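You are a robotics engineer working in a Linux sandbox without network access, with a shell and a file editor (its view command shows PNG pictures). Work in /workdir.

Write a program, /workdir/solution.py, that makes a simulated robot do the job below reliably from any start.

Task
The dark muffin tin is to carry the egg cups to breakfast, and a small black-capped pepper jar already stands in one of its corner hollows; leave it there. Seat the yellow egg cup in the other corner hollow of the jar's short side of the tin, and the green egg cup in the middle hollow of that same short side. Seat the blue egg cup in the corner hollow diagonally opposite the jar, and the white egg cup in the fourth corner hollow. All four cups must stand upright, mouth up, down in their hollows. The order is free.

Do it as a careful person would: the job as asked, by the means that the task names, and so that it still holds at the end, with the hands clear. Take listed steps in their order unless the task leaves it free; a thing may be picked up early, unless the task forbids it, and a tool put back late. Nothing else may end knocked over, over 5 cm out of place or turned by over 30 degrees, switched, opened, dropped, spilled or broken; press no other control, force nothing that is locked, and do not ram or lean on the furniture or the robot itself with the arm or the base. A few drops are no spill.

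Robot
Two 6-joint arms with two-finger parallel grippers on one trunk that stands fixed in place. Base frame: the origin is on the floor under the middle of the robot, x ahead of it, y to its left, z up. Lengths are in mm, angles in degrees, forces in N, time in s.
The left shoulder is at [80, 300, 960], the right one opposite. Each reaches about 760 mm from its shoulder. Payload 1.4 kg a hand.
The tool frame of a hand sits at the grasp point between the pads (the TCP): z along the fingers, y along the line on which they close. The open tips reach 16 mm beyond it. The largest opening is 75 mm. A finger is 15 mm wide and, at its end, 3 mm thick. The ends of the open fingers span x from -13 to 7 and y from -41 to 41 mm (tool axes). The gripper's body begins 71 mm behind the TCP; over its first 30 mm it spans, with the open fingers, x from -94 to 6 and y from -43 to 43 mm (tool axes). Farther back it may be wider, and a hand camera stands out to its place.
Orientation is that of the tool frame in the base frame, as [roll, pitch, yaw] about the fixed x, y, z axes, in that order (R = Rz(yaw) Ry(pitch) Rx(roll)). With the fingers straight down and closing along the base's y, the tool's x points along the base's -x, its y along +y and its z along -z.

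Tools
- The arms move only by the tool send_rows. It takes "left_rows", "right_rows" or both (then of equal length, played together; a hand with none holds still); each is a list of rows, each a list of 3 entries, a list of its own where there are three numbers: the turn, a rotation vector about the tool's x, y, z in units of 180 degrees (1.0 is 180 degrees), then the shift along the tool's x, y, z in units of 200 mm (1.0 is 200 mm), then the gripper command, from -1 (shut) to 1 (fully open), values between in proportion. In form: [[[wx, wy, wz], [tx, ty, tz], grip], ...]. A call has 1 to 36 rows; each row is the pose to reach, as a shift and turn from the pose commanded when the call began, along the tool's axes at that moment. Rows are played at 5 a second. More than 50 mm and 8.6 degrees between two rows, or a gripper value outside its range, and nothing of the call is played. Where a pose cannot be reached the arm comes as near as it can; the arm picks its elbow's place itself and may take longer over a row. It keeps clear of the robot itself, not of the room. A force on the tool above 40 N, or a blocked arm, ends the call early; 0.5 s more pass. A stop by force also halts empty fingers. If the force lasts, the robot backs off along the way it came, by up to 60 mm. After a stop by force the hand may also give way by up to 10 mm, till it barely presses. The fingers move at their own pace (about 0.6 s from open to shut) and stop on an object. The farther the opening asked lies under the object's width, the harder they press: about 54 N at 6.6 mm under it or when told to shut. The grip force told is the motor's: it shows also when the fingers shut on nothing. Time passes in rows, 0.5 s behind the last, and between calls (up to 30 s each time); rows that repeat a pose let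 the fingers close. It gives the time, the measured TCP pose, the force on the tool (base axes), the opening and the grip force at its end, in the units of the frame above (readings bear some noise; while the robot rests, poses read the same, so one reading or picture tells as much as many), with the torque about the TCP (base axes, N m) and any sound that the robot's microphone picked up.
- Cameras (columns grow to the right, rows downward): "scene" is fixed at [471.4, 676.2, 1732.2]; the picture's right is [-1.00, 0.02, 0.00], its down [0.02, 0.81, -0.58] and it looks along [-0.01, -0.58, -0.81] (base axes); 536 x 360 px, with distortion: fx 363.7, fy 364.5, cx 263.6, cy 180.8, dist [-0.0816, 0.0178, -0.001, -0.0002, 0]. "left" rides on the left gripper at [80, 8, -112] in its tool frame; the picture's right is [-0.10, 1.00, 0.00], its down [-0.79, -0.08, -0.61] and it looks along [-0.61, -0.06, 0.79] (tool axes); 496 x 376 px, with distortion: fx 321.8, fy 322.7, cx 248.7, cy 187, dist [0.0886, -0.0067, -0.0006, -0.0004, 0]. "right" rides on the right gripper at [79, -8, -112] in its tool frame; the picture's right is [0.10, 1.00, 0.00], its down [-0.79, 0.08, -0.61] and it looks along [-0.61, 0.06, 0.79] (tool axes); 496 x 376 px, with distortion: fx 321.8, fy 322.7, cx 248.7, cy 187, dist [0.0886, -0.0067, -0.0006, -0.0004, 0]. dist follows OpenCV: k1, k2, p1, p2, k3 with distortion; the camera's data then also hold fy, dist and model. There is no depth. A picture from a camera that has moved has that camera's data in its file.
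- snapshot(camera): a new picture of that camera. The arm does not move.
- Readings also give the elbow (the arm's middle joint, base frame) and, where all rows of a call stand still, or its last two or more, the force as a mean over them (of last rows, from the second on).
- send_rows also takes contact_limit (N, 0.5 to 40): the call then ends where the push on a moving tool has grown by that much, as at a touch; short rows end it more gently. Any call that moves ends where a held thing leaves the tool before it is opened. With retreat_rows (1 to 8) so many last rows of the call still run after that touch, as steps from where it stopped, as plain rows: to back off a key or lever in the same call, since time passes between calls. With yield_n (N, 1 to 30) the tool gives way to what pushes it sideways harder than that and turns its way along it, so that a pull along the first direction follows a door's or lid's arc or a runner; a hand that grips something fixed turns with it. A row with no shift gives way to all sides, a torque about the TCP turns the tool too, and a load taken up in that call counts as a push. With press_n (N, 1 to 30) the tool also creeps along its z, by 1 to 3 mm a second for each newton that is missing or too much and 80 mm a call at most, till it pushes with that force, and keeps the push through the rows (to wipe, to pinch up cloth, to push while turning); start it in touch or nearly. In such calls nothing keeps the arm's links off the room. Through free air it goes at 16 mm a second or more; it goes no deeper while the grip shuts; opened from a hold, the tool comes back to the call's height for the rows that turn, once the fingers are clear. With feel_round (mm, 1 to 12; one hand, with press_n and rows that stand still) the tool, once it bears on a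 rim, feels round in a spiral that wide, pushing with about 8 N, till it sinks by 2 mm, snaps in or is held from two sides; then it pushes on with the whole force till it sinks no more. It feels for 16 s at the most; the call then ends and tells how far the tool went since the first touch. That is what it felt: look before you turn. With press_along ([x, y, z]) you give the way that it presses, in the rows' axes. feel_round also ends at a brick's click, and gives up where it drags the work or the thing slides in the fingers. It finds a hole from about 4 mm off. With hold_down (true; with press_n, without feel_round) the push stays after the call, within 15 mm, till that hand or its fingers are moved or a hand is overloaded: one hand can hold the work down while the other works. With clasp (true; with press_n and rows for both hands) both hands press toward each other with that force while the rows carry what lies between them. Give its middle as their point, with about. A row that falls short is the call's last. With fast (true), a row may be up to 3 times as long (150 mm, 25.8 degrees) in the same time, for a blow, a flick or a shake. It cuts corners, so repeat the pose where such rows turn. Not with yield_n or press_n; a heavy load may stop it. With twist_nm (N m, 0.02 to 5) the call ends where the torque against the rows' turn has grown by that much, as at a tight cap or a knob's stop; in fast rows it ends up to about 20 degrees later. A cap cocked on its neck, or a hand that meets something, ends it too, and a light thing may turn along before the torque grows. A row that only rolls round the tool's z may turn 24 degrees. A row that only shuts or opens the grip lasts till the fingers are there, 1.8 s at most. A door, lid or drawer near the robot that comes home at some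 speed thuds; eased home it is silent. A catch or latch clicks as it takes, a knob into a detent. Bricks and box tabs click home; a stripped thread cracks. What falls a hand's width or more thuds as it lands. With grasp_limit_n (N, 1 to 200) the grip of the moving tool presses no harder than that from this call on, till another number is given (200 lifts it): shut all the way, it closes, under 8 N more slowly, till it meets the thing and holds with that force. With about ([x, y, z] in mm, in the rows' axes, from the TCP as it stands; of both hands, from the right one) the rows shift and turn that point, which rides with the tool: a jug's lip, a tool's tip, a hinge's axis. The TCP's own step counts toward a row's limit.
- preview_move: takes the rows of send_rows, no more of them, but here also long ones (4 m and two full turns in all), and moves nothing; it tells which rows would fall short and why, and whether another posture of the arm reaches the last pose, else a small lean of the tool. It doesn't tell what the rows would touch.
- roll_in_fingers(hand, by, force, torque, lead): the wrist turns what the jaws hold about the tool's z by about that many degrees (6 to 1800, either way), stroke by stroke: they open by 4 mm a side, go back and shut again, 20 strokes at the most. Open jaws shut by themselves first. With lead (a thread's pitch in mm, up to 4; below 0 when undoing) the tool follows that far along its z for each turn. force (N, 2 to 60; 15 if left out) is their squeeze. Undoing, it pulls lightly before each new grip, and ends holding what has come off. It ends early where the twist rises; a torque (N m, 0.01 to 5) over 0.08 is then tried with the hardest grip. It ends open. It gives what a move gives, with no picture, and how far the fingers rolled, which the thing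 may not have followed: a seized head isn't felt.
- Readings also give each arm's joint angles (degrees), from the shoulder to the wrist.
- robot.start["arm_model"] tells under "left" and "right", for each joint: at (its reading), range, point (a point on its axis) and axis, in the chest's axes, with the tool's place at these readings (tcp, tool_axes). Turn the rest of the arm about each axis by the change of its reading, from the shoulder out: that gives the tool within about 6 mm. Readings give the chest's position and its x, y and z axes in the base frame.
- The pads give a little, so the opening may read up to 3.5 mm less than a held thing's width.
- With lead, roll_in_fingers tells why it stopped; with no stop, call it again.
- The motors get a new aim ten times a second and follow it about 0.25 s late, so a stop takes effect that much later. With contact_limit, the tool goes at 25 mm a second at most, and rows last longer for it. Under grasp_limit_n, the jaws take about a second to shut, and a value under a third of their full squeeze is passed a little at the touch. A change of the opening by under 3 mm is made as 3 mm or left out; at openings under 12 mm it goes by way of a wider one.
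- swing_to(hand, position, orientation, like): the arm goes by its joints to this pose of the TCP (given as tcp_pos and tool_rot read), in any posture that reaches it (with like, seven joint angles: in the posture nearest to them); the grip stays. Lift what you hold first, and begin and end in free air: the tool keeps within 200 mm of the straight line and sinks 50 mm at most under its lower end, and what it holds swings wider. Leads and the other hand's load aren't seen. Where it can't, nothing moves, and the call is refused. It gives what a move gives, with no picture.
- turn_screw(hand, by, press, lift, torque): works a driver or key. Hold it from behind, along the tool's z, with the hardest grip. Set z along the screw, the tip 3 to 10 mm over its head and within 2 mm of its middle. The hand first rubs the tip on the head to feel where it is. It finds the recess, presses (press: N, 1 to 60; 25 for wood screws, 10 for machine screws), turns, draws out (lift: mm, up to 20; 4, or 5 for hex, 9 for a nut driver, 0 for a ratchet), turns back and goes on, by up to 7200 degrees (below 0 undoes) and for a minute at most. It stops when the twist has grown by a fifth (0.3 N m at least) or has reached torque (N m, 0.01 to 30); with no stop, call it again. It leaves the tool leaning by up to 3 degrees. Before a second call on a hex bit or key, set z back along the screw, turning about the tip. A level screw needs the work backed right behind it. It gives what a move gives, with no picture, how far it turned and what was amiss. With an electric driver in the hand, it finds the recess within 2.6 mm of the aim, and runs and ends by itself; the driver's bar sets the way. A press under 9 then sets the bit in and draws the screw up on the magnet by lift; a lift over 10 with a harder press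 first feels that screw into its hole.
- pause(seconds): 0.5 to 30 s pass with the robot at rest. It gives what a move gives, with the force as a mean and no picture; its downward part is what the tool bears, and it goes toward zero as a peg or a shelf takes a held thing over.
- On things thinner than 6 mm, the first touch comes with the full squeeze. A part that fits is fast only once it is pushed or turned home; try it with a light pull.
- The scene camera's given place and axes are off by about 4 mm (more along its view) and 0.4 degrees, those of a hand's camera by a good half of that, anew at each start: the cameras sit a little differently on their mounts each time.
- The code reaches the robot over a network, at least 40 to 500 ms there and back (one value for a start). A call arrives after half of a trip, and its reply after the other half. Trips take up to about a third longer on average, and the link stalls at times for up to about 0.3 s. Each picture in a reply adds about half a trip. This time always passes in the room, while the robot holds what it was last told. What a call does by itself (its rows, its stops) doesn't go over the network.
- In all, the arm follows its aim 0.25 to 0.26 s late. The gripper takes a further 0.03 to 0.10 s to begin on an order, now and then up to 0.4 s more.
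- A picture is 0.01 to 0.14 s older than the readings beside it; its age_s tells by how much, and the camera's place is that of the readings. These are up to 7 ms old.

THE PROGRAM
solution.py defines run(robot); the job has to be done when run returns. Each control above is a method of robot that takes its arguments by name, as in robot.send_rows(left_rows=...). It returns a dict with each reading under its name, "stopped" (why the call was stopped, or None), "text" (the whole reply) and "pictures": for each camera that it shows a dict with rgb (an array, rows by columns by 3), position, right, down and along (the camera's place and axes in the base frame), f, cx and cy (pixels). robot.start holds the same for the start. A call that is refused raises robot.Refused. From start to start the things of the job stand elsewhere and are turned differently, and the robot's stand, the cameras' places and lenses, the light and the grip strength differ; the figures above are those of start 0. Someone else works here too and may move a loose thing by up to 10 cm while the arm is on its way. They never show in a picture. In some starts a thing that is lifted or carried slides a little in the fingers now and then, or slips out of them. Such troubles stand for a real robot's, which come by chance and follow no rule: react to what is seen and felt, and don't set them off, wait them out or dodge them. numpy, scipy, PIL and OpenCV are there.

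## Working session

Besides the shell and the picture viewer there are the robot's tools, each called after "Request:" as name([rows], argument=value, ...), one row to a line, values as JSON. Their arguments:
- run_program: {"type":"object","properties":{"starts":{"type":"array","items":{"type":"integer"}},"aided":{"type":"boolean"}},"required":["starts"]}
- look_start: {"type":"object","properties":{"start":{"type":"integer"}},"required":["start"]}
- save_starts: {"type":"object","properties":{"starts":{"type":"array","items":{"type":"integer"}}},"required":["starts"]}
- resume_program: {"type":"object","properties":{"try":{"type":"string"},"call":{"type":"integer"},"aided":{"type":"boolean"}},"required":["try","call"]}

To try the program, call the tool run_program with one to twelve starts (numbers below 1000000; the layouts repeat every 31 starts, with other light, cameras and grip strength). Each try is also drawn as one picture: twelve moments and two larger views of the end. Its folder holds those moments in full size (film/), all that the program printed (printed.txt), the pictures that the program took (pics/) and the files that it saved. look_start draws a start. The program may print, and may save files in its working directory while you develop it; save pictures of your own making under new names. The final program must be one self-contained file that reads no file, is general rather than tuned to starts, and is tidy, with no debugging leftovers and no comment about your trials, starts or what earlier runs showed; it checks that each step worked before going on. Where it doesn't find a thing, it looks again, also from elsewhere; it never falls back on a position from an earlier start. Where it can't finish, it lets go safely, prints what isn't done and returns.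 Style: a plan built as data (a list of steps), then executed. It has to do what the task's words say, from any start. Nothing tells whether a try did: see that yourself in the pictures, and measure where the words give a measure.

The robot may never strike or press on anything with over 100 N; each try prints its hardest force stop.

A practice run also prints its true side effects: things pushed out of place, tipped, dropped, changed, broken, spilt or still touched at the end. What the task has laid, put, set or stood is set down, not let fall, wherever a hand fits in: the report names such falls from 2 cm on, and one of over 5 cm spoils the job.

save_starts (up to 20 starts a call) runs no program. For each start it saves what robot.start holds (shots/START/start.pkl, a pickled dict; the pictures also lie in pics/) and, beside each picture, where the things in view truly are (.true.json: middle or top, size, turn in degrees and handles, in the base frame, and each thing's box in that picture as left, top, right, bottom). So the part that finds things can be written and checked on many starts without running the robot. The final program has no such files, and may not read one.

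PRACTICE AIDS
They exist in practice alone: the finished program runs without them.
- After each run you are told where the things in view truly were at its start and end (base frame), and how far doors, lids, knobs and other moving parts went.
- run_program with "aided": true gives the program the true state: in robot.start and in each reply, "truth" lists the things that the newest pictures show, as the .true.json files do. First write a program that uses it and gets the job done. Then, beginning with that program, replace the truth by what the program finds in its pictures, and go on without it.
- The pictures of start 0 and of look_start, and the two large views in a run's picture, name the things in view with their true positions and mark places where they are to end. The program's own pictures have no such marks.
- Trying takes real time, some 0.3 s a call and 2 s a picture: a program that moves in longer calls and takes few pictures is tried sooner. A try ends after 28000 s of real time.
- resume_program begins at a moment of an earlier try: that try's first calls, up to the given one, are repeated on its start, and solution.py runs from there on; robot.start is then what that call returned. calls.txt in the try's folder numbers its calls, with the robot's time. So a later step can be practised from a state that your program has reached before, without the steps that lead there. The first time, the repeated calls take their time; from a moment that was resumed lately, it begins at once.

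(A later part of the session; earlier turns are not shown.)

```bash
cd /workdir && ls -la . src runs && wc -l src/*.py && cat src/p0_head.py src/p1_see.py
```

```text
.:
total 11608
drwxr-xr-x  8 agent agent     4096 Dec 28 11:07 .
drwxr-xr-x 22 root  root      4096 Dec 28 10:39 ..
-rw-r--r--  1 agent agent     1093 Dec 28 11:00 col.py
-rw-r--r--  1 agent agent     3204 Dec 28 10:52 common.txt
-rw-r--r--  1 agent agent      533 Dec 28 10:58 fing.py
-rw-r--r--  1 agent agent     2663 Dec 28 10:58 fing2.py
-rw-r--r--  1 agent agent      901 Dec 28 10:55 fit0.py
-rw-r--r--  1 agent agent     3347 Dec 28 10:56 fit1.py
-rw-r--r--  1 agent agent     1043 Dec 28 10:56 fit2.py
-rw-r--r--  1 agent agent      858 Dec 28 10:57 fit3.py
-rw-r--r--  1 agent agent     1714 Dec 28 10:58 fit4.py
-rw-r--r--  1 agent agent     1408 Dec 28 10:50 kin.py
-rw-r--r--  1 agent agent      512 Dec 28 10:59 lag.py
-rw-r--r--  1 agent agent      880 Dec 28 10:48 lay.py
-rw-r--r--  1 agent agent     1107 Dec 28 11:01 lib.py
-rw-r--r--  1 agent agent      508 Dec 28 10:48 mont.py
drwxr-xr-x  2 agent agent     4096 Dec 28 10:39 pics
-rw-r--r--  1 agent agent     1794 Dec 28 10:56 res004.pkl
drwxr-xr-x  4 agent agent     4096 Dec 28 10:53 runs
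-rw-r--r--  1 agent agent      831 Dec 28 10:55 sheet.py
drwxr-xr-x 33 agent agent     4096 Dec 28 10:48 shots
-rw-r--r--  1 agent agent 11762807 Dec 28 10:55 shots004.pkl
-rw-r--r--  1 agent agent     4073 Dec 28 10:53 solution.py
drwxr-xr-x  2 agent agent     4096 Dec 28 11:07 src
drwxr-xr-x  3 agent agent     4096 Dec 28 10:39 start0
-rw-r--r--  1 agent agent     1627 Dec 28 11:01 t_fing.py
-rw-r--r--  1 agent agent      441 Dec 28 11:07 t_reach.py
-rw-r--r--  1 agent agent     1069 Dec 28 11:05 t_scene.py
-rw-r--r--  1 agent agent      494 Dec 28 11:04 t_w.py
drwxr-xr-x  2 agent agent     4096 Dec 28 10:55 view
-rw-r--r--  1 agent agent     1817 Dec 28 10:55 vis.py

runs:
total 16
drwxr-xr-x 4 agent agent 4096 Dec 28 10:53 .
drwxr-xr-x 8 agent agent 4096 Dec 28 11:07 ..
drwxr-xr-x 4 agent agent 4096 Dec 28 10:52 003_start0
drwxr-xr-x 4 agent agent 4096 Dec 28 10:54 004_start0

src:
total 52
drwxr-xr-x 2 agent agent  4096 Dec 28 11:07 .
drwxr-xr-x 8 agent agent  4096 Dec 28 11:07 ..
-rw-r--r-- 1 agent agent  2770 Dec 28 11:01 p0_head.py
-rw-r--r-- 1 agent agent 21097 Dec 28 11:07 p1_see.py
-rw-r--r-- 1 agent agent  3648 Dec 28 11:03 p2_world.py
-rw-r--r-- 1 agent agent  8941 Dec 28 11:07 p3_arm.py
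   99 src/p0_head.py
  424 src/p1_see.py
   81 src/p2_world.py
  174 src/p3_arm.py
  778 total
"""Seat four egg cups in a muffin tin, in hollows named by where the pepper jar stands.

Lengths are in mm, angles in degrees, poses are 4 x 4 matrices.  The rims of the tin's hollows
serve as a calibration pattern: each picture that shows them corrects the camera that took it.
"""
import copy
import itertools
from dataclasses import dataclass

import cv2
import numpy as np
from numpy.linalg import inv, norm
from scipy.ndimage import map_coordinates, maximum_filter
from scipy.spatial.transform import Rotation

# ---------------------------------------------------------------- the things

COUNTER = 895.0
WORK_AREA = np.array([[300.0, -650.0], [860.0, 650.0]])

TIN_HALF = np.array([175.0, 132.5])
TIN_TOP = COUNTER + 33.0
TIN_FLOOR = COUNTER + 4.0
HOLLOW_RADIUS = 35.1
HOLLOW_FLOOR_RADIUS = 25.0
HOLLOWS = np.array([[u, v, 0.0] for u in (-120, -40, 40, 120) for v in (-83, 0, 83)])
CORNERS = HOLLOWS[[0, 2, 9, 11]]

JAR_RADIUS = 22.0
JAR_TOP = TIN_FLOOR + 85.0

CUP_HALF = 22.0
CUP_RADIUS = 22.5
FOOT_RADIUS = 20.0
BOWL_PROFILE = ((-10.7, 6.2), (-7.2, 9.9), (20.8, CUP_RADIUS), (CUP_HALF, 22.1))
FOOT_PROFILE = ((-CUP_HALF, FOOT_RADIUS), (-19.2, FOOT_RADIUS), (-10.7, 6.2))
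HUES = {"yellow": (44.0, 11.0), "green": (145.0, 35.0), "blue": (216.0, 25.0)}

FULL_OPENING = 75.0


class Trouble(Exception):
    """A step did not work out."""


# ---------------------------------------------------------------- geometry

def pose(position=(0.0, 0.0, 0.0), axes=np.eye(3)):
    result = np.eye(4)
    result[:3, :3], result[:3, 3] = axes, position
    return result


def turn(vector):
    """The rotation matrix of a rotation vector in degrees."""
    return cv2.Rodrigues(np.radians(np.asarray(vector, float)))[0]


def turn_vector(axes):
    return Rotation.from_matrix(axes).as_rotvec(degrees=True)


def nudge(six):
    return pose(six[:3], turn(six[3:]))


def apply(frame, points):
    return np.asarray(points, float) @ frame[:3, :3].T + frame[:3, 3]


def shifted(frame, shift):
    return pose(frame[:3, 3] + shift, frame[:3, :3])


def unit(vectors):
    return vectors / np.maximum(norm(vectors, axis=-1, keepdims=True), 1e-9)


def ring(radius, z=0.0, count=48):
    angle = np.arange(count) * 2 * np.pi / count
    return np.stack([radius * np.cos(angle), radius * np.sin(angle), np.full(count, z)], 1)


def ramp(values, low, high):
    return np.clip((values - low) / (high - low), 0.0, 1.0)


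def lean_of(cup):
    """The angle between a cup's axis and the vertical."""
    return float(np.degrees(np.arccos(np.clip(cup[2, 2], -1, 1))))


def tin_frame(x, y, yaw):
    return pose((x, y, TIN_TOP), turn((0, 0, yaw)))


BOWL = np.vstack([ring(radius, z) for z, radius in BOWL_PROFILE])
FOOT = np.vstack([ring(radius, z) for z, radius in FOOT_PROFILE])


# ---------------------------------------------------------------- pictures

def blur(image, sigma):
    return cv2.GaussianBlur(image.astype(np.float32), (0, 0), sigma)


def sample(image, uv):
    return map_coordinates(image, [uv[..., 1], uv[..., 0]], order=1, mode="nearest")


def fill_hull(mask, uv, value=1):
    hull = cv2.convexHull(np.round(np.clip(uv, -2000, 2000) * 16).astype(np.int32))
    cv2.fillConvexPoly(mask, hull, value, cv2.LINE_8, 4)


def camera_pose(picture):
    axes = np.array([picture["right"], picture["down"], picture["along"]]).T
    return pose(picture["position"], Rotation.from_matrix(axes).as_matrix())


class View:
    """A picture with its lens, its camera's pose and the pixels that the hand leaves free."""

    FINGER = np.array([[9, -2, 19], [-10, -2, 16], [9, 6, 19], [10, 9, -12], [10, 24, -50],
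                       [10, 24, -70], [10, -2, -70], [-50, -2, -50]], float)
    HAND_EDGE = np.array([[6, -70, -57], [6, 70, -57], [6, -70, -115], [6, 70, -115]], float)

    def __init__(self, picture):
        self.rgb = self._balanced(np.asarray(picture["rgb"], np.float32))
        self.shape = self.rgb.shape[:2]
        self.focal = np.array([picture["f"], picture.get("fy", picture["f"])])
        self.centre = np.array([picture["cx"], picture["cy"]])
        self.dist = np.array(picture.get("dist", np.zeros(5)), float)
        self.pose = camera_pose(picture)
        self.free = np.ones(self.shape, np.uint8)
        self.covered = np.zeros(self.shape, np.uint8)
        self.tool, self.opening = None, FULL_OPENING
        self.grey = self.rgb.mean(2)

    @staticmethod
    def _balanced(rgb):
        smooth = blur(rgb, 2.0).reshape(-1, 3)
        top = smooth.max(1)
        dull = smooth[(top - smooth.min(1) < 0.3 * top) & (top > 30) & (top < 235)]
        if len(dull) < 500:
            return rgb
        return rgb / np.median(dull / dull.mean(1, keepdims=True), 0)

    def seen_from(self, camera):
        other = copy.copy(self)
        other.pose = camera
        return other

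    def mask_hand(self, mount, opening):
        """Mark the pixels of the fingers and the gripper's body; mount is the camera in the tool."""
        local = self.seen_from(mount)
        for side in (-1, 1):
            fill_hull(self.free, local.project((self.FINGER + [0, opening / 2, 0]) * [1, side, 1]), 0)
        fill_hull(self.free, local.project(self.HAND_EDGE), 0)
        self.opening = opening

    def behind(self, solids):
        """The same view, with what lies behind these convex point sets counted as unseen."""
        other = copy.copy(self)
        other.covered = np.zeros(self.shape, np.uint8)
        for points in solids:
            if self.local(points)[:, 2].min() > 20:
                fill_hull(other.covered, self.project(points))
        other.covered = cv2.dilate(other.covered, np.ones((5, 5), np.uint8))
        return other

    def local(self, points):
        return (points - self.pose[:3, 3]) @ self.pose[:3, :3]

    def project(self, points):
        local = self.local(points)
        xy = np.clip(local[..., :2] / np.maximum(local[..., 2:], 1.0), -1.5, 1.5)
        x, y = xy[..., 0], xy[..., 1]
        k1, k2, p1, p2, k3 = self.dist
        r2 = x * x + y * y
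        gain = 1 + r2 * (k1 + r2 * (k2 + r2 * k3))
        bent = np.stack([x * gain + 2 * p1 * x * y + p2 * (r2 + 2 * x * x),
                         y * gain + 2 * p2 * x * y + p1 * (r2 + 2 * y * y)], -1)
        return bent * self.focal + self.centre

    def on_level(self, uv, z):
        """Where the pixels' rays meet the level z (far away if they do not)."""
        lens = np.array([[self.focal[0], 0, self.centre[0]], [0, self.focal[1], self.centre[1]], [0, 0, 1]])
        uv = np.asarray(uv, float)
        flat = cv2.undistortPoints(uv.reshape(-1, 1, 2), lens, self.dist).reshape(uv.shape)
        rays = np.concatenate([flat, np.ones_like(flat[..., :1])], -1) @ self.pose[:3, :3].T
        return self.pose[:3, 3] + rays * ((z - self.pose[2, 3]) / np.minimum(rays[..., 2:], -1e-3))

    def shows(self, points):
        """Which points are in the picture and not behind the hand."""
        uv = self.project(points)
        limit = np.array(self.shape[::-1]) - 4
        inside = (self.local(points)[..., 2] > 30) & np.all((uv > 3) & (uv < limit), -1)
        column, row = np.moveaxis(np.clip(uv, 0, limit).astype(int), -1, 0)
        clear = self.free[row, column] > 0
        if self.tool is not None:
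            in_tool = apply(inv(self.tool), points)
            clear |= (np.abs(in_tool[..., 1]) < self.opening / 2 - 1) & (in_tool[..., 2] > -40)
        return inside & clear & (self.covered[row, column] == 0)

    def usual_grey(self, tin):
        """The middling brightness of the tin and the counter round it."""
        u, v = np.meshgrid(np.arange(-320, 321, 10), np.arange(-150, 151, 10))
        near = apply(tin, np.stack([u, v, 0 * u], -1))
        smooth, shown = blur(self.grey, 2.5), self.shows(near)
        return np.median(sample(smooth, self.project(near[shown])) if shown.sum() > 60 else smooth[self.free > 0])

    def likeness(self, colour, tin):
        """How much each pixel looks like a cup of this colour, from 0 to 1."""
        hue, saturation, value = np.moveaxis(cv2.cvtColor(blur(self.rgb, 0.7), cv2.COLOR_RGB2HSV), 2, 0)
        if colour == "white":
            usual = self.usual_grey(tin)
            return ramp(value, 1.15 * usual, min(2.0 * usual, 120 + 0.6 * usual)) * ramp(saturation, 0.4, 0.25)
        middle, spread = HUES[colour]
        vivid = ramp(saturation, 0.45, 0.65) if colour == "yellow" else ramp(saturation, 0.18, 0.38)
        return ramp(np.abs(hue - middle), spread, 0.6 * spread) * vivid * ramp(value, 10, 25)

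    def contrast(self, colour):
        """A picture in which a cup of this colour is brighter than what lies round it."""
        weights = {"yellow": (-0.6, 1.6, -1), "green": (-1, 1, 0), "blue": (-1, 0, 1), "white": (0, 0.3, 0.7)}
        return self.rgb @ np.array(weights[colour], np.float32)


class Edges:
    """The slopes of a picture in which the thing sought is brighter inside than outside."""

    def __init__(self, layer, clear_step):
        self.down, self.across = np.gradient(blur(layer, 0.8) / clear_step)

    def strength(self, uv, normals):
        return -(sample(self.across, uv) * normals[..., 0] + sample(self.down, uv) * normals[..., 1])


@dataclass
class Fit:
    values: np.ndarray
    covariance: np.ndarray
    support: float
    count: int


def fit_outline(edges, outline, project, start, mean, covariance, reaches, noise):
    """Pull a model's outline onto the picture's edges, against a Gaussian prior.

    outline(values) gives model points and their outward normals in the picture;
    project(values, points) gives their pixels.  Gives None where too little is in view.
    """
    values, stiffness = np.array(start, float), inv(covariance)
    for reach in reaches:
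        points, normals = outline(values)
        if len(points) < 12:
            return None
        uv = project(values, points)
        offsets = np.arange(-reach, reach + 0.1, 0.25 if reach < 4 else 0.5)
        strength = edges.strength(uv[:, None] + offsets[:, None] * normals[:, None], normals[:, None])
        merit = (np.minimum(strength, 1.5) + 0.1 * strength) * np.exp(-0.5 * (offsets / reach) ** 2)
        best = merit.argmax(1)
        weight = ramp(strength[np.arange(len(best)), best], 0.2, 1.0)
        slopes = np.stack([((project(values + 0.05 * step, points) - uv) * normals).sum(1) / 0.05
                           for step in np.eye(len(values))], 1)
        change, scale = np.zeros(len(values)), max(reach / 3, 0.7)
        for width in (3 * scale, 2 * scale, scale, scale, scale):
            miss = offsets[best] - slopes @ change
            weighted = slopes.T * (weight / (1 + (miss / width) ** 2) / max(noise, scale) ** 2)
            information = weighted @ slopes + stiffness
            change = np.linalg.solve(information, weighted @ offsets[best] + stiffness @ (mean - values))
        values = values + change
    on_edge = (np.abs(offsets[best] - slopes @ change) < 1.0) & (weight > 0.3)
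    return Fit(values, inv(information), float(on_edge.mean()), len(points))


# ---------------------------------------------------------------- the fingers

FINGER_OUTLINE = np.array([[-28.7, 0.0, -16.0], [-9.2, 0.0, 11.1], [0.5, 0.0, 15.0], [4.5, 1.8, 14.0],
                           [7.0, 6.9, -13.3], [7.0, 13.9, -30.0]])


def finger_outline(corners, opening):
    """Points on the outlines of both fingers in the tool frame, with the way along them."""
    points, ways = [], []
    for side, (first, last) in itertools.product((-1, 1), zip(corners, corners[1:])):
        count = max(2, int(norm(last - first) / 1.5))
        along = first + (np.arange(count)[:, None] + 0.5) / count * (last - first)
        points.append((along + [0, opening / 2, 0]) * [1, side, 1])
        ways.append(np.tile((last - first) * [side, 1, side], (count, 1)))
    return np.vstack(points), np.vstack(ways)


def fit_mount(view, mount, corners=FINGER_OUTLINE):
    """How far the hand's camera sits off its given place in the tool, from the fingers' outline."""
    points, ways = finger_outline(corners, view.opening)
    edges = Edges(-np.log(view.grey + 10), 0.06)

    def project(shift, at):
        return view.seen_from(shifted(mount, shift)).project(at)

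    tangents = unit(project(np.zeros(3), points + 0.01 * ways) - project(np.zeros(3), points))
    normals = tangents[:, ::-1] * [1, -1]
    grid = np.array(list(itertools.product(np.arange(-6, 6.1, 1.0), np.arange(-6, 6.1, 1.0), (-4, 0, 4))))
    shifts = grid @ mount[:3, :3].T
    uv = project(np.zeros(3), points - shifts[:, None])
    start = shifts[np.clip(edges.strength(uv, normals), -0.5, 1.0).sum(1).argmax()]
    return fit_outline(edges, lambda _: (points, normals), project, start, np.zeros(3),
                       np.eye(3) * 2.0 ** 2, (4, 3, 2, 2), 1.5)


# ---------------------------------------------------------------- the tin and the jar

RIMS = (HOLLOWS[:, None] + ring(HOLLOW_RADIUS, count=60)).reshape(-1, 3)
RIMS_OUTWARD = np.tile(ring(1.0, count=60), (len(HOLLOWS), 1))
TIN_FLATS = np.array([[u, v, 0.0] for u in (-160, -80, 0, 80, 160) for v in (-118, -41.5, 41.5, 118)])


def search_tin(view):
    """The tin's x, y and yaw: where a level view best shows twelve rings with smooth metal between."""
    cell = 2.5
    low, high = WORK_AREA[0] - 100, WORK_AREA[1] + 100
    x, y = np.meshgrid(np.arange(low[0], high[0], cell), np.arange(low[1], high[1], cell), indexing="ij")
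    level = np.stack([x, y, np.full_like(x, TIN_TOP)], -1)
    shown = view.shows(level)
    log_grey = np.log(view.grey + 10)
    uv = view.project(level)
    slope_x, slope_y = np.gradient(blur(sample(log_grey, uv), 1.0))
    size = np.hypot(slope_x, slope_y) + 0.02
    roughness = sample(np.sqrt(blur((log_grey - blur(log_grey, 1.5)) ** 2, 2.0)), uv)
    smooth = ramp(roughness, 2.5 * np.percentile(roughness[shown], 25), 0.0) if shown.any() else roughness
    span = np.arange(-17, 18) * cell
    ring_x, ring_y = np.meshgrid(span, span, indexing="ij")
    radius = np.maximum(np.hypot(ring_x, ring_y), 1.0)
    band = np.exp(-0.5 * ((radius - HOLLOW_RADIUS) / cell) ** 2)
    rings = sum(cv2.filter2D(slope / size * shown, -1, band * part / radius / band.sum())
                for slope, part in ((slope_x, ring_x), (slope_y, ring_y)))
    best = (-np.inf, None)
    for yaw in np.arange(0.0, 180.0, 2.0):
        score = np.zeros(x.shape, np.float32)
        for layer, points in ((rings, HOLLOWS), (0.15 * smooth * shown, TIN_FLATS)):
            for step in np.round((points @ turn((0, 0, yaw)).T)[:, :2] / cell).astype(int):
                score += np.roll(layer, -step, (0, 1))
        at = np.unravel_index(score.argmax(), score.shape)
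        if score[at] > best[0]:
            best = (score[at], np.array([x[at], y[at], yaw]))
    return best[1]


def rim_outline(view, tin):
    """The rim points that a view shows, in the tin's frame, and their normals in the picture."""
    points = apply(tin, RIMS)
    outward = RIMS_OUTWARD @ tin[:3, :3].T
    uv = view.project(points)
    tangents = unit(view.project(points + 0.1 * np.cross([0, 0, 1], outward)) - uv)
    normals = tangents[:, ::-1] * [1, -1]
    normals *= np.sign(((view.project(points + outward) - uv) * normals).sum(1))[:, None]
    shown = view.shows(points)
    return RIMS[shown], normals[shown]


def jar_evidence(view, tin):
    """For each corner, how much it looks like holding the jar: a black cap over a pale label."""
    flats = apply(tin, TIN_FLATS)
    shown = view.shows(flats)
    if shown.sum() < 4:
        return np.zeros(len(CORNERS))
    metal = np.median(sample(blur(view.grey, 1.0), view.project(flats[shown])))
    evidence = []
    for corner in apply(tin, CORNERS):
        axis = np.array([corner[0], corner[1], 0.0])
        cap = axis + np.vstack([ring(r, JAR_TOP - drop, 12) for r in (5, 13) for drop in (1, 6, 11)])
        wall = np.vstack([ring(JAR_RADIUS - 1, TIN_TOP + rise, 36) for rise in (2, 6, 10, 14)])
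        wall = axis + wall[wall[:, :2] @ unit(view.pose[:2, 3] - corner[:2]) > 4]
        if min(view.shows(cap).mean(), view.shows(wall).mean()) < 0.6:
            evidence.append(0.0)
            continue
        cap_grey = sample(view.grey, view.project(cap[view.shows(cap)])) / metal
        wall_grey = sample(view.grey, view.project(wall[view.shows(wall)])) / metal
        black = ramp(np.percentile(cap_grey, 75), 1.0, 0.7)
        pale = ramp(np.percentile(wall_grey, 88), 1.3, 2.0)
        evidence.append(black * pale + 0.5 * (black + pale) - 0.7)
    return np.array(evidence)


# ---------------------------------------------------------------- the cups

def behind_tin(view, tin, points):
    """Which points the tin's top hides from the camera."""
    eye, local = apply(inv(tin), view.pose[:3, 3]), apply(inv(tin), points)
    below = local[:, 2] < 0
    share = eye[2] / np.where(below, eye[2] - local[:, 2], 1.0)
    crossing = (eye + (local - eye) * share[:, None])[:, :2]
    hollow = HOLLOWS[norm(local[:, None, :2] - HOLLOWS[:, :2], axis=2).argmin(1), :2]
    open_top = np.maximum(norm(crossing - hollow, axis=1), norm(local[:, :2] - hollow, axis=1)) < HOLLOW_RADIUS - 2
    return below & np.all(np.abs(crossing) < TIN_HALF + 3, 1) & ~open_top


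def cup_outline(view, tin, cup):
    """Points on a cup's silhouette, in its own frame, their normals, and which of them are in view."""
    hulls = []
    for part in (BOWL, FOOT):
        uv = view.project(apply(cup, part)).astype(np.float32)
        order = cv2.convexHull(uv, returnPoints=False).ravel()
        hulls.append((part[order], uv[order]))
    spacing = max(sum(cv2.arcLength(uv, True) for _, uv in hulls) / 140, 0.1)
    points, normals = [], []
    for (corners, uv), (_, other) in zip(hulls, hulls[::-1]):
        sides = np.roll(uv, -1, 0) - uv
        ends = np.cumsum(norm(sides, axis=1) + 1e-6)
        marks = np.arange(spacing / 2, ends[-1], spacing)
        side = np.searchsorted(ends, marks)
        share = (1 - (ends[side] - marks) / (norm(sides[side], axis=1) + 1e-6))[:, None]
        at = uv[side] + share * sides[side]
        outward = unit(sides[side][:, ::-1] * [1, -1])
        outward *= np.sign(((at - uv.mean(0)) * outward).sum(1))[:, None]
        bare = np.array([cv2.pointPolygonTest(other, tuple(p), True) < -1 for p in at.tolist()], bool)
        points.append((corners[side] + share * (np.roll(corners, -1, 0) - corners)[side])[bare])
        normals.append(outward[bare])
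    points, normals = np.vstack(points), np.vstack(normals)
    placed = apply(cup, points)
    return points, normals, view.shows(placed) & ~behind_tin(view, tin, placed)


@dataclass
class Sighting:
    """A cup's pose (origin at its middle, z toward its mouth) and how well the picture bears it out."""
    pose: np.ndarray
    score: float
    in_view: float


class CupFinder:
    """Finds the cup of one colour in one view."""

    CORE = np.vstack([ring(0.75 * r, z, 10) for z, r in ((20, 22.0), (10, 17.5), (0, 13.0), (-20, 20.0))])

    def __init__(self, view, tin, colour):
        self.view, self.tin = view, tin
        self.likeness = view.likeness(colour, tin).astype(np.float32)
        layer = view.contrast(colour)
        sure = layer[self.likeness > 0.7]
        self.edges = Edges(layer, 0.07 * max(np.median(sure) if len(sure) else 0.0, 20.0))

    def blobs(self, count=8):
        """Places on the counter where the colour makes a patch of a cup's size, the clearest first."""
        view = self.view
        rows, columns = np.indices(view.shape)
        places = view.on_level(np.stack([columns, rows], -1), COUNTER + CUP_HALF)
        size = FOOT_RADIUS * view.focal[0] / np.maximum(view.local(places)[..., 2], 50.0)
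        usable = np.all((places[..., :2] > WORK_AREA[0]) & (places[..., :2] < WORK_AREA[1]), -1)
        free = view.free.astype(np.float32)
        score = np.zeros(view.shape, np.float32)
        for radius in 3.0 * 1.25 ** np.arange(15):
            band = usable & (np.abs(np.log(size / radius)) <= np.log(1.25) / 2)
            if not band.any():
                continue
            span = np.arange(-int(2.2 * radius), int(2.2 * radius) + 1)
            distance = np.hypot(*np.meshgrid(span, span)) / radius
            means = []
            for kernel in (distance < 0.95, (distance > 1.5) & (distance < 2.2)):
                kernel = (kernel / kernel.sum()).astype(np.float32)
                total, cover = (cv2.filter2D(image, -1, kernel, borderType=cv2.BORDER_CONSTANT)
                                for image in (self.likeness * free, free))
                means.append(total / np.maximum(cover, 0.6))
            score[band] = (means[0] - 1.5 * means[1])[band]
        peaks = np.argwhere((score == maximum_filter(score, 9)) & (score > 0.12))
        found = []
        for row, column in sorted(peaks, key=lambda at: -score[tuple(at)]):
            if len(found) < count and all(norm(places[row, column] - other) > 35 for other in found):
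                found.append(places[row, column])
        return found

    def fit(self, guess, place_spread, lean_spread):
        """Fit the cup's silhouette round a guessed pose; the spreads say how far to trust the guess."""
        view = self.view
        spread = np.r_[place_spread, lean_spread, lean_spread]

        def placed(values):
            return shifted(guess @ pose(axes=turn((values[3], values[4], 0))), values[:3])

        def outline(values):
            points, normals, shown = cup_outline(view, self.tin, placed(values))
            return points[shown], normals[shown]

        if view.local(guess[:3, 3])[2] < 60:
            return None
        start = np.r_[self._best_shift(guess, np.asarray(place_spread, float)), 0, 0]
        size = CUP_RADIUS * view.focal[0] / view.local(guess[:3, 3] + start[:3])[2]
        reaches = [max(2.0, share * size) for share in (0.25, 0.2, 0.15, 0.1, 0.07, 0.04, 0.04)]
        fit = fit_outline(self.edges, outline, lambda values, at: view.project(apply(placed(values), at)),
                          start, np.zeros(5), np.diag(spread ** 2), reaches, 1.5)
        if fit is None:
            return None
        cup = placed(fit.values)
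        points, normals, shown = cup_outline(view, self.tin, cup)
        if shown.sum() < 12:
            return None
        uv, step = view.project(apply(cup, points[shown])), normals[shown] * max(1.5, 0.08 * size)
        inside = sample(self.likeness, uv - step).mean()
        outside = sample(self.likeness, uv + 1.5 * step).mean()
        return Sighting(cup, float(0.5 * (inside - outside) + 0.5 * fit.support * ramp(inside, 0.1, 0.4)),
                        float(shown.mean()))

    def _best_shift(self, guess, spread):
        """The shift of the guess, across the line of sight, that best covers the patch of colour."""
        view = self.view
        points, normals, _ = cup_outline(view, self.tin, guess)
        sight = unit(guess[:3, 3] - view.pose[:3, 3])
        across = unit(np.cross(sight, view.pose[:3, 1]))
        plane = np.stack([across, np.cross(sight, across)])
        seen = plane @ np.diag(spread ** 2) @ plane.T
        steps = np.array(list(itertools.product(np.linspace(-2.5, 2.5, 21), repeat=2)))
        shifts = steps @ np.linalg.cholesky(seen).T @ inv(seen) @ plane @ np.diag(spread ** 2)
        edge, outward = apply(guess, points[::2]), normals[::2] @ view.pose[:3, :2].T
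        score = -0.01 * (steps ** 2).sum(1)
        for cloud, sign, unseen in ((apply(guess, self.CORE), 0.4, 0.4), (edge - 3.0 * outward, 1, 0.4),
                                    (edge + 3.5 * outward, -1, 0.2)):
            at = cloud + shifts[:, None]
            shown = view.shows(at) & ~behind_tin(view, self.tin, at.reshape(-1, 3)).reshape(at.shape[:2])
            score += sign * np.where(shown, sample(self.likeness, view.project(at)), unseen).mean(1)
        return shifts[score.argmax()]
```

```bash
cd /workdir && cat src/p2_world.py src/p3_arm.py && cat lib.py
```

```text
# ---------------------------------------------------------------- what is known of the room

class Calibration:
    """A Kalman filter over the tin's x, y and yaw and the pose error of each camera's carrier."""

    SLOTS = {"scene": np.arange(3, 9), "left": np.arange(9, 15), "right": np.arange(15, 21)}
    TIN_SPREAD = np.array([10.0, 10.0, 2.0])
    HAND_SPREAD = np.repeat([4.5, 3.0], 3)
    HAND_DRIFT = np.repeat([1.3, 0.45], 3)

    def __init__(self):
        self.state = np.zeros(21)
        spread = np.r_[self.TIN_SPREAD, np.repeat([4.0, 0.4], 3), self.HAND_SPREAD, self.HAND_SPREAD]
        self.covariance = np.diag(spread ** 2)
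        self.last_place = {}

    @property
    def tin(self):
        return tin_frame(*self.state[:3])

    def error(self, camera):
        """The true pose of a camera's carrier in the frame of its read pose."""
        return nudge(self.state[self.SLOTS[camera]])

    def reset_tin(self, place):
        self.state[:3] = place
        self.covariance[:3], self.covariance[:, :3] = 0.0, 0.0
        self.covariance[:3, :3] = np.diag(self.TIN_SPREAD ** 2)

    def drift(self, camera, place):
        """A hand's error changes as it travels, and the tin may have been brushed."""
        travel = norm(place - self.last_place.get(camera, place))
        self.last_place[camera] = place
        if camera != "scene":
            slots = self.SLOTS[camera]
            self.covariance[slots, slots] += self.HAND_DRIFT ** 2 * (0.05 + travel / 150)
        self.covariance[[0, 1, 2], [0, 1, 2]] += np.array([0.3, 0.3, 0.1]) ** 2

    def match(self, view, camera, read, mount):
        """Fit the hollows' rims in a view whose camera sits at mount on a carrier read at read."""
        slots = np.r_[0:3, self.SLOTS[camera]]
        mean, covariance = self.state[slots], self.covariance[np.ix_(slots, slots)]
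        edges = Edges(-np.log(view.grey + 10), 0.02)

        def seen(values):
            return view.seen_from(read @ nudge(values[3:]) @ mount)

        def outline(values):
            return rim_outline(seen(values), tin_frame(*values[:3]))

        def project(values, points):
            return seen(values).project(apply(tin_frame(*values[:3]), points))

        points, normals = outline(mean)
        if len(points) < 40:
            return None
        draws = np.random.default_rng(0).multivariate_normal(mean, covariance, 250, method="eigh")
        draws[0] = mean
        uv = np.stack([project(values, points[::2]) for values in draws])
        doubt = float(np.clip(np.median(norm(uv - uv[0], axis=2)), 2.0, 14.0))
        wide = Edges(-blur(np.log(view.grey + 10), doubt / 5), 0.02 / max(1.0, doubt / 5))
        ranked = np.argsort(-np.clip(wide.strength(uv, normals[::2]), -1, 1).mean(1))
        reaches = [max(2.0, share * doubt) for share in (1.0, 0.8, 0.6, 0.4, 0.25, 0.0, 0.0)]
        fits = [fit_outline(edges, outline, project, start, mean, covariance, reaches, 2.0)
                for start in [mean, *draws[ranked[:3]]]]

        def merit(fit):
            change = fit.values - mean
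            return fit.support * len(points) - change @ inv(covariance) @ change

        return max((fit for fit in fits if fit), key=merit, default=None)

    def accept(self, camera, fit):
        slots = np.r_[0:3, self.SLOTS[camera]]
        prior = self.covariance[np.ix_(slots, slots)]
        gain = self.covariance[:, slots] @ inv(prior)
        self.state = self.state + gain @ (fit.values - self.state[slots])
        self.covariance = self.covariance - gain @ (prior - fit.covariance) @ gain.T
        self.covariance = (self.covariance + self.covariance.T) / 2


# ---------------------------------------------------------------- the arms

def hand_axes(heading, pitch):
    """Fingers closing level, leaning by pitch from straight down toward the heading."""
    return turn((0, 0, heading)) @ turn((0, -pitch, 0)) @ np.diag([-1.0, 1.0, -1.0])


def between(first, last, share):
    swing = turn_vector(last[:3, :3] @ first[:3, :3].T)
    return pose(first[:3, 3] + share * (last[:3, 3] - first[:3, 3]), turn(share * swing) @ first[:3, :3])


def path_through(poses, step, angle_step=6.0):
    """Poses along straight legs, without the first, at most step and angle_step apart."""
    path = []
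    for first, last in zip(poses, poses[1:]):
        swing = turn_vector(last[:3, :3] @ first[:3, :3].T)
        shift = last[:3, 3] - first[:3, 3]
        count = int(np.ceil(max(norm(shift) / step, norm(swing) / angle_step, 1.0)))
        path += [pose(first[:3, 3] + shift * i / count, turn(swing * i / count) @ first[:3, :3])
                 for i in range(1, count + 1)]


class Reach:
    """Closed-form joint angles of an arm with a turning base, three parallel joints and a wrist."""

    MM_PER_DEGREE = 3.5

    def __init__(self, model, chest):
        points = np.array(model["point"]) + chest
        roll_axis = unit(np.array(model["axis"][6]))
        wrist = points[6] + roll_axis * ((points[5] - points[6]) @ roll_axis)
        tool = pose(np.array(model["tcp"]) + chest, Rotation.from_matrix(np.array(model["tool_axes"]).T).as_matrix())
        self.base = points[0, :2]
        self.shoulder = np.array([norm(points[1, :2] - self.base), points[1, 2]])
        self.links = norm([points[3] - points[1], points[4] - points[3], wrist - points[4]], axis=1)
        self.wrist = apply(inv(tool), wrist)
        ranges, now = np.array(model["range"]), np.array(model["at"])
        angles = self._solve(tool[None])[0][0]
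        bending = ranges[[1, 3, 4]] + (angles[:3] - now[[1, 3, 4]])[:, None]
        bending[1, 0] = -np.inf
        self.limits = np.vstack([bending, ranges[5:] - ranges[5:].mean(1, keepdims=True)])

    def heading(self, place):
        return float(np.degrees(np.arctan2(place[1] - self.base[1], place[0] - self.base[0])))

    def _solve(self, tools):
        upper, fore, stub = self.links
        wrist = tools[:, :3, :3] @ self.wrist + tools[:, :3, 3]
        radial = np.c_[wrist[:, :2] - self.base, np.zeros(len(tools))]
        radius, radial = norm(radial, axis=1), unit(radial)
        lateral, along = np.cross([0, 0, 1], radial), tools[:, :3, 2]
        slope = np.arctan2((along * radial).sum(1), along[:, 2]) % (2 * np.pi)
        out = radius - stub * np.sin(slope) - self.shoulder[0]
        up = wrist[:, 2] - stub * np.cos(slope) - self.shoulder[1]
        span = np.hypot(out, up)
        elbow = np.arccos(np.clip((span ** 2 - upper ** 2 - fore ** 2) / (2 * upper * fore), -1, 1))
        shoulder = np.arctan2(out, up) - np.arctan2(fore * np.sin(elbow), upper + fore * np.cos(elbow))
        sway_axis = unit(np.cross(lateral, along))
        roll = np.arctan2((tools[:, :3, 1] * sway_axis).sum(1), (tools[:, :3, 0] * sway_axis).sum(1))
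        sway = np.arcsin(np.clip((along * lateral).sum(1), -1, 1))
        return np.degrees(np.stack([shoulder, elbow, slope - shoulder - elbow, sway, roll], 1)), upper + fore - span

    def angles(self, tools):
        return self._solve(np.asarray(tools))[0]

    def slack(self, tools):
        """Roughly how many mm each tool pose lies within reach (below 0: out of reach)."""
        angles, spare = self._solve(np.asarray(tools))
        room = np.minimum(angles - self.limits[:, 0], self.limits[:, 1] - angles).min(1)
        return np.minimum(spare, room * self.MM_PER_DEGREE)


class Arm:
    """One arm.  Goals are true tool poses; the calibration turns them into readings to aim at."""

    def __init__(self, robot, side, calibration):
        self.robot, self.side, self.calibration = robot, side, calibration
        self.reach = Reach(robot.start["arm_model"][side], np.array(robot.start["chest position"]))
        self._note(robot.start)
        self.aim = self.read
        self.grip = 1.0
        self.given_mount = inv(self.read) @ camera_pose(robot.start["pictures"][side])
        self.mount = self.given_mount
        self.load, self.held = None, None

    def _note(self, reply):
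        axes = Rotation.from_euler("xyz", reply[self.side + "_tool_rot"], degrees=True).as_matrix()
        self.read = pose(reply[self.side + "_tcp_pos"], axes)
        self.opening = reply[self.side + "_gripper_width"]

    @property
    def tool(self):
        return self.read @ self.calibration.error(self.side)

    def _play(self, aims, **options):
        for first in range(0, len(aims), 36):
            batch = aims[first:first + 36]
            steps = inv(self.aim) @ batch
            rows = [[(turn_vector(step[:3, :3]) / 180).tolist(), (step[:3, 3] / 200).tolist(), self.grip]
                    for step in steps]
            try:
                reply = self.robot.send_rows(**{self.side + "_rows": rows}, **options)
            except self.robot.Refused as refusal:
                raise Trouble(f"the {self.side} arm refused a move: {refusal}") from refusal
            self._note(reply)
            self.aim = self.read if reply["stopped"] else batch[-1]
            if reply["stopped"]:
                raise Trouble(f"the {self.side} arm was stopped: {reply['stopped']}")

    def move(self, goals, speed, keep_lag=False):
        """Go straight through the goals; with keep_lag the aim stays as far ahead of the tool as now."""
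        aims = np.array(goals) @ inv(self.calibration.error(self.side))
        if keep_lag:
            aims[:, :3, 3] += self.aim[:3, 3] - self.read[:3, 3]
            aims[:, :3, :3] = self.aim[:3, :3] @ self.read[:3, :3].T @ aims[:, :3, :3]
        path = path_through([self.aim, *aims], speed / 5)
        if self.reach.slack(path).min() < min(1.0, self.reach.slack([self.aim])[0] - 0.5):
            raise Trouble(f"the {self.side} arm cannot reach that way")
        eased = between(path[-2] if len(path) > 1 else self.aim, path[-1], 0.7)
        self._play(np.array([*path[:-1], eased, path[-1]]))

    def trim(self, goal, tolerance, tries=3):
        """Work the soft joints up to a goal nearby."""
        for _ in range(tries):
            if norm(goal[:3, 3] - self.tool[:3, 3]) < tolerance:
                return
            self.move([goal], 50, keep_lag=True)

    def set_opening(self, opening, **options):
        self.grip = float(np.clip(2 * opening / FULL_OPENING - 1, -1, 1))
        self._play(np.array([self.aim] * 2), **options)


def hand_spheres(opening):
    """Spheres (x, y, z, radius) in the tool frame that cover the fingers, the body and the camera."""
    finger = np.array([[1, 1.5, 13, 3], [-7, 1.5, 9, 3], [3, 2, 4, 4], [2, 3, -7, 5], [-14, 2, -3, 4],
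                       [0, 6, -22, 8], [-22, 4, -18, 6], [-2, 10, -40, 11], [-34, 8, -38, 10],
                       [-5, 11, -62, 13], [-48, 11, -60, 13]], float) + [0, opening / 2, 0, 0]
    body = [[x, y, -88, 18] for x in (-78, -44, -10) for y in (-30, 0, 30)]
    camera = [[20, 0, -112, 12], [48, 0, -112, 12], [80, 0, -112, 22]]
    wrist = [[-44, 0, -130, 42], [-44, 0, -175, 42], [-90, 0, -166, 36], [-44, 0, -240, 45]]
    return np.vstack([finger, finger * [1, -1, 1, 1], body, camera, wrist])


CUP_SPHERES = np.vstack([np.c_[ring(radius, z, 10), np.full(10, 4.0)] for radius, z in ((16.5, -18), (19, 18))])


class Obstacles:
    """The counter, the tin with its hollows, and upright posts (x, y, radius, top)."""

    def __init__(self, tin, posts):
        self.into_tin, self.posts = inv(tin), np.reshape(posts, (-1, 4))

    def gap(self, frames, spheres):
        """For each frame, the least gap between the spheres that it carries and any obstacle."""
        frames = np.asarray(frames)
        points = np.einsum("nij,kj->nki", frames[:, :3, :3], spheres[:, :3]) + frames[:, None, :3, 3]
        local = apply(self.into_tin, points)
        outside = self._distance(np.abs(local[..., 0]) - TIN_HALF[0], np.abs(local[..., 1]) - TIN_HALF[1])
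        off_axis = norm(local[..., None, :2] - HOLLOWS[:, :2], axis=-1).min(-1)
        wall = np.interp(points[..., 2], (TIN_FLOOR, TIN_TOP), (HOLLOW_FLOOR_RADIUS, HOLLOW_RADIUS))
        gaps = np.minimum(self._distance(np.maximum(outside, wall - off_axis), local[..., 2]), points[..., 2] - COUNTER)
        for x, y, radius, top in self.posts:
            gaps = np.minimum(gaps, self._distance(norm(points[..., :2] - (x, y), axis=-1) - radius, points[..., 2] - top))
        return (gaps - spheres[:, 3]).min(1)

    @staticmethod
    def _distance(first, second):
        """The signed distance from a solid that lies where both measures are below 0."""
        return np.hypot(np.maximum(first, 0), np.maximum(second, 0)) + np.minimum(np.maximum(first, second), 0)

import glob,pickle,json,time
for _f in ('p0_head','p1_see','p2_world','p3_arm','p4_job'):
    try: _s=open(f'/workdir/src/{_f}.py').read()
    except FileNotFoundError: continue
    exec(compile(_s,f'/workdir/src/{_f}.py','exec'))
np.set_printoptions(precision=2,suppress=True,linewidth=200)
def start(s): return pickle.load(open(f'/workdir/shots/{s}/start.pkl','rb'))
def truth(s): return json.load(open(f'/workdir/shots/{s}/pics/000_scene.true.json'))['things']
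def read_tool(d,side): return pose(d[side+'_tcp_pos'],Rotation.from_euler('xyz',d[side+'_tool_rot'],degrees=True).as_matrix())
def big(v,k): return cv2.resize(np.clip(v.rgb[...,::-1],0,255).astype(np.uint8),None,fx=k,fy=k,interpolation=cv2.INTER_CUBIC)
def dots(im,uv,k,col=(0,0,255)):
    for u in np.reshape(uv,(-1,2)):
        if np.all(np.abs(u)<2000): cv2.circle(im,(int((u[0]+.5)*k*16-8),int((u[1]+.5)*k*16-8)),14,col,-1,cv2.LINE_AA,4)
def grid(ims,cols,out='/workdir/view/z.png'):
    ims=list(ims)
    while len(ims)%cols: ims.append(ims[0]*0)
    cv2.imwrite(out,np.vstack([np.hstack(ims[i:i+cols]) for i in range(0,len(ims),cols)]))
```

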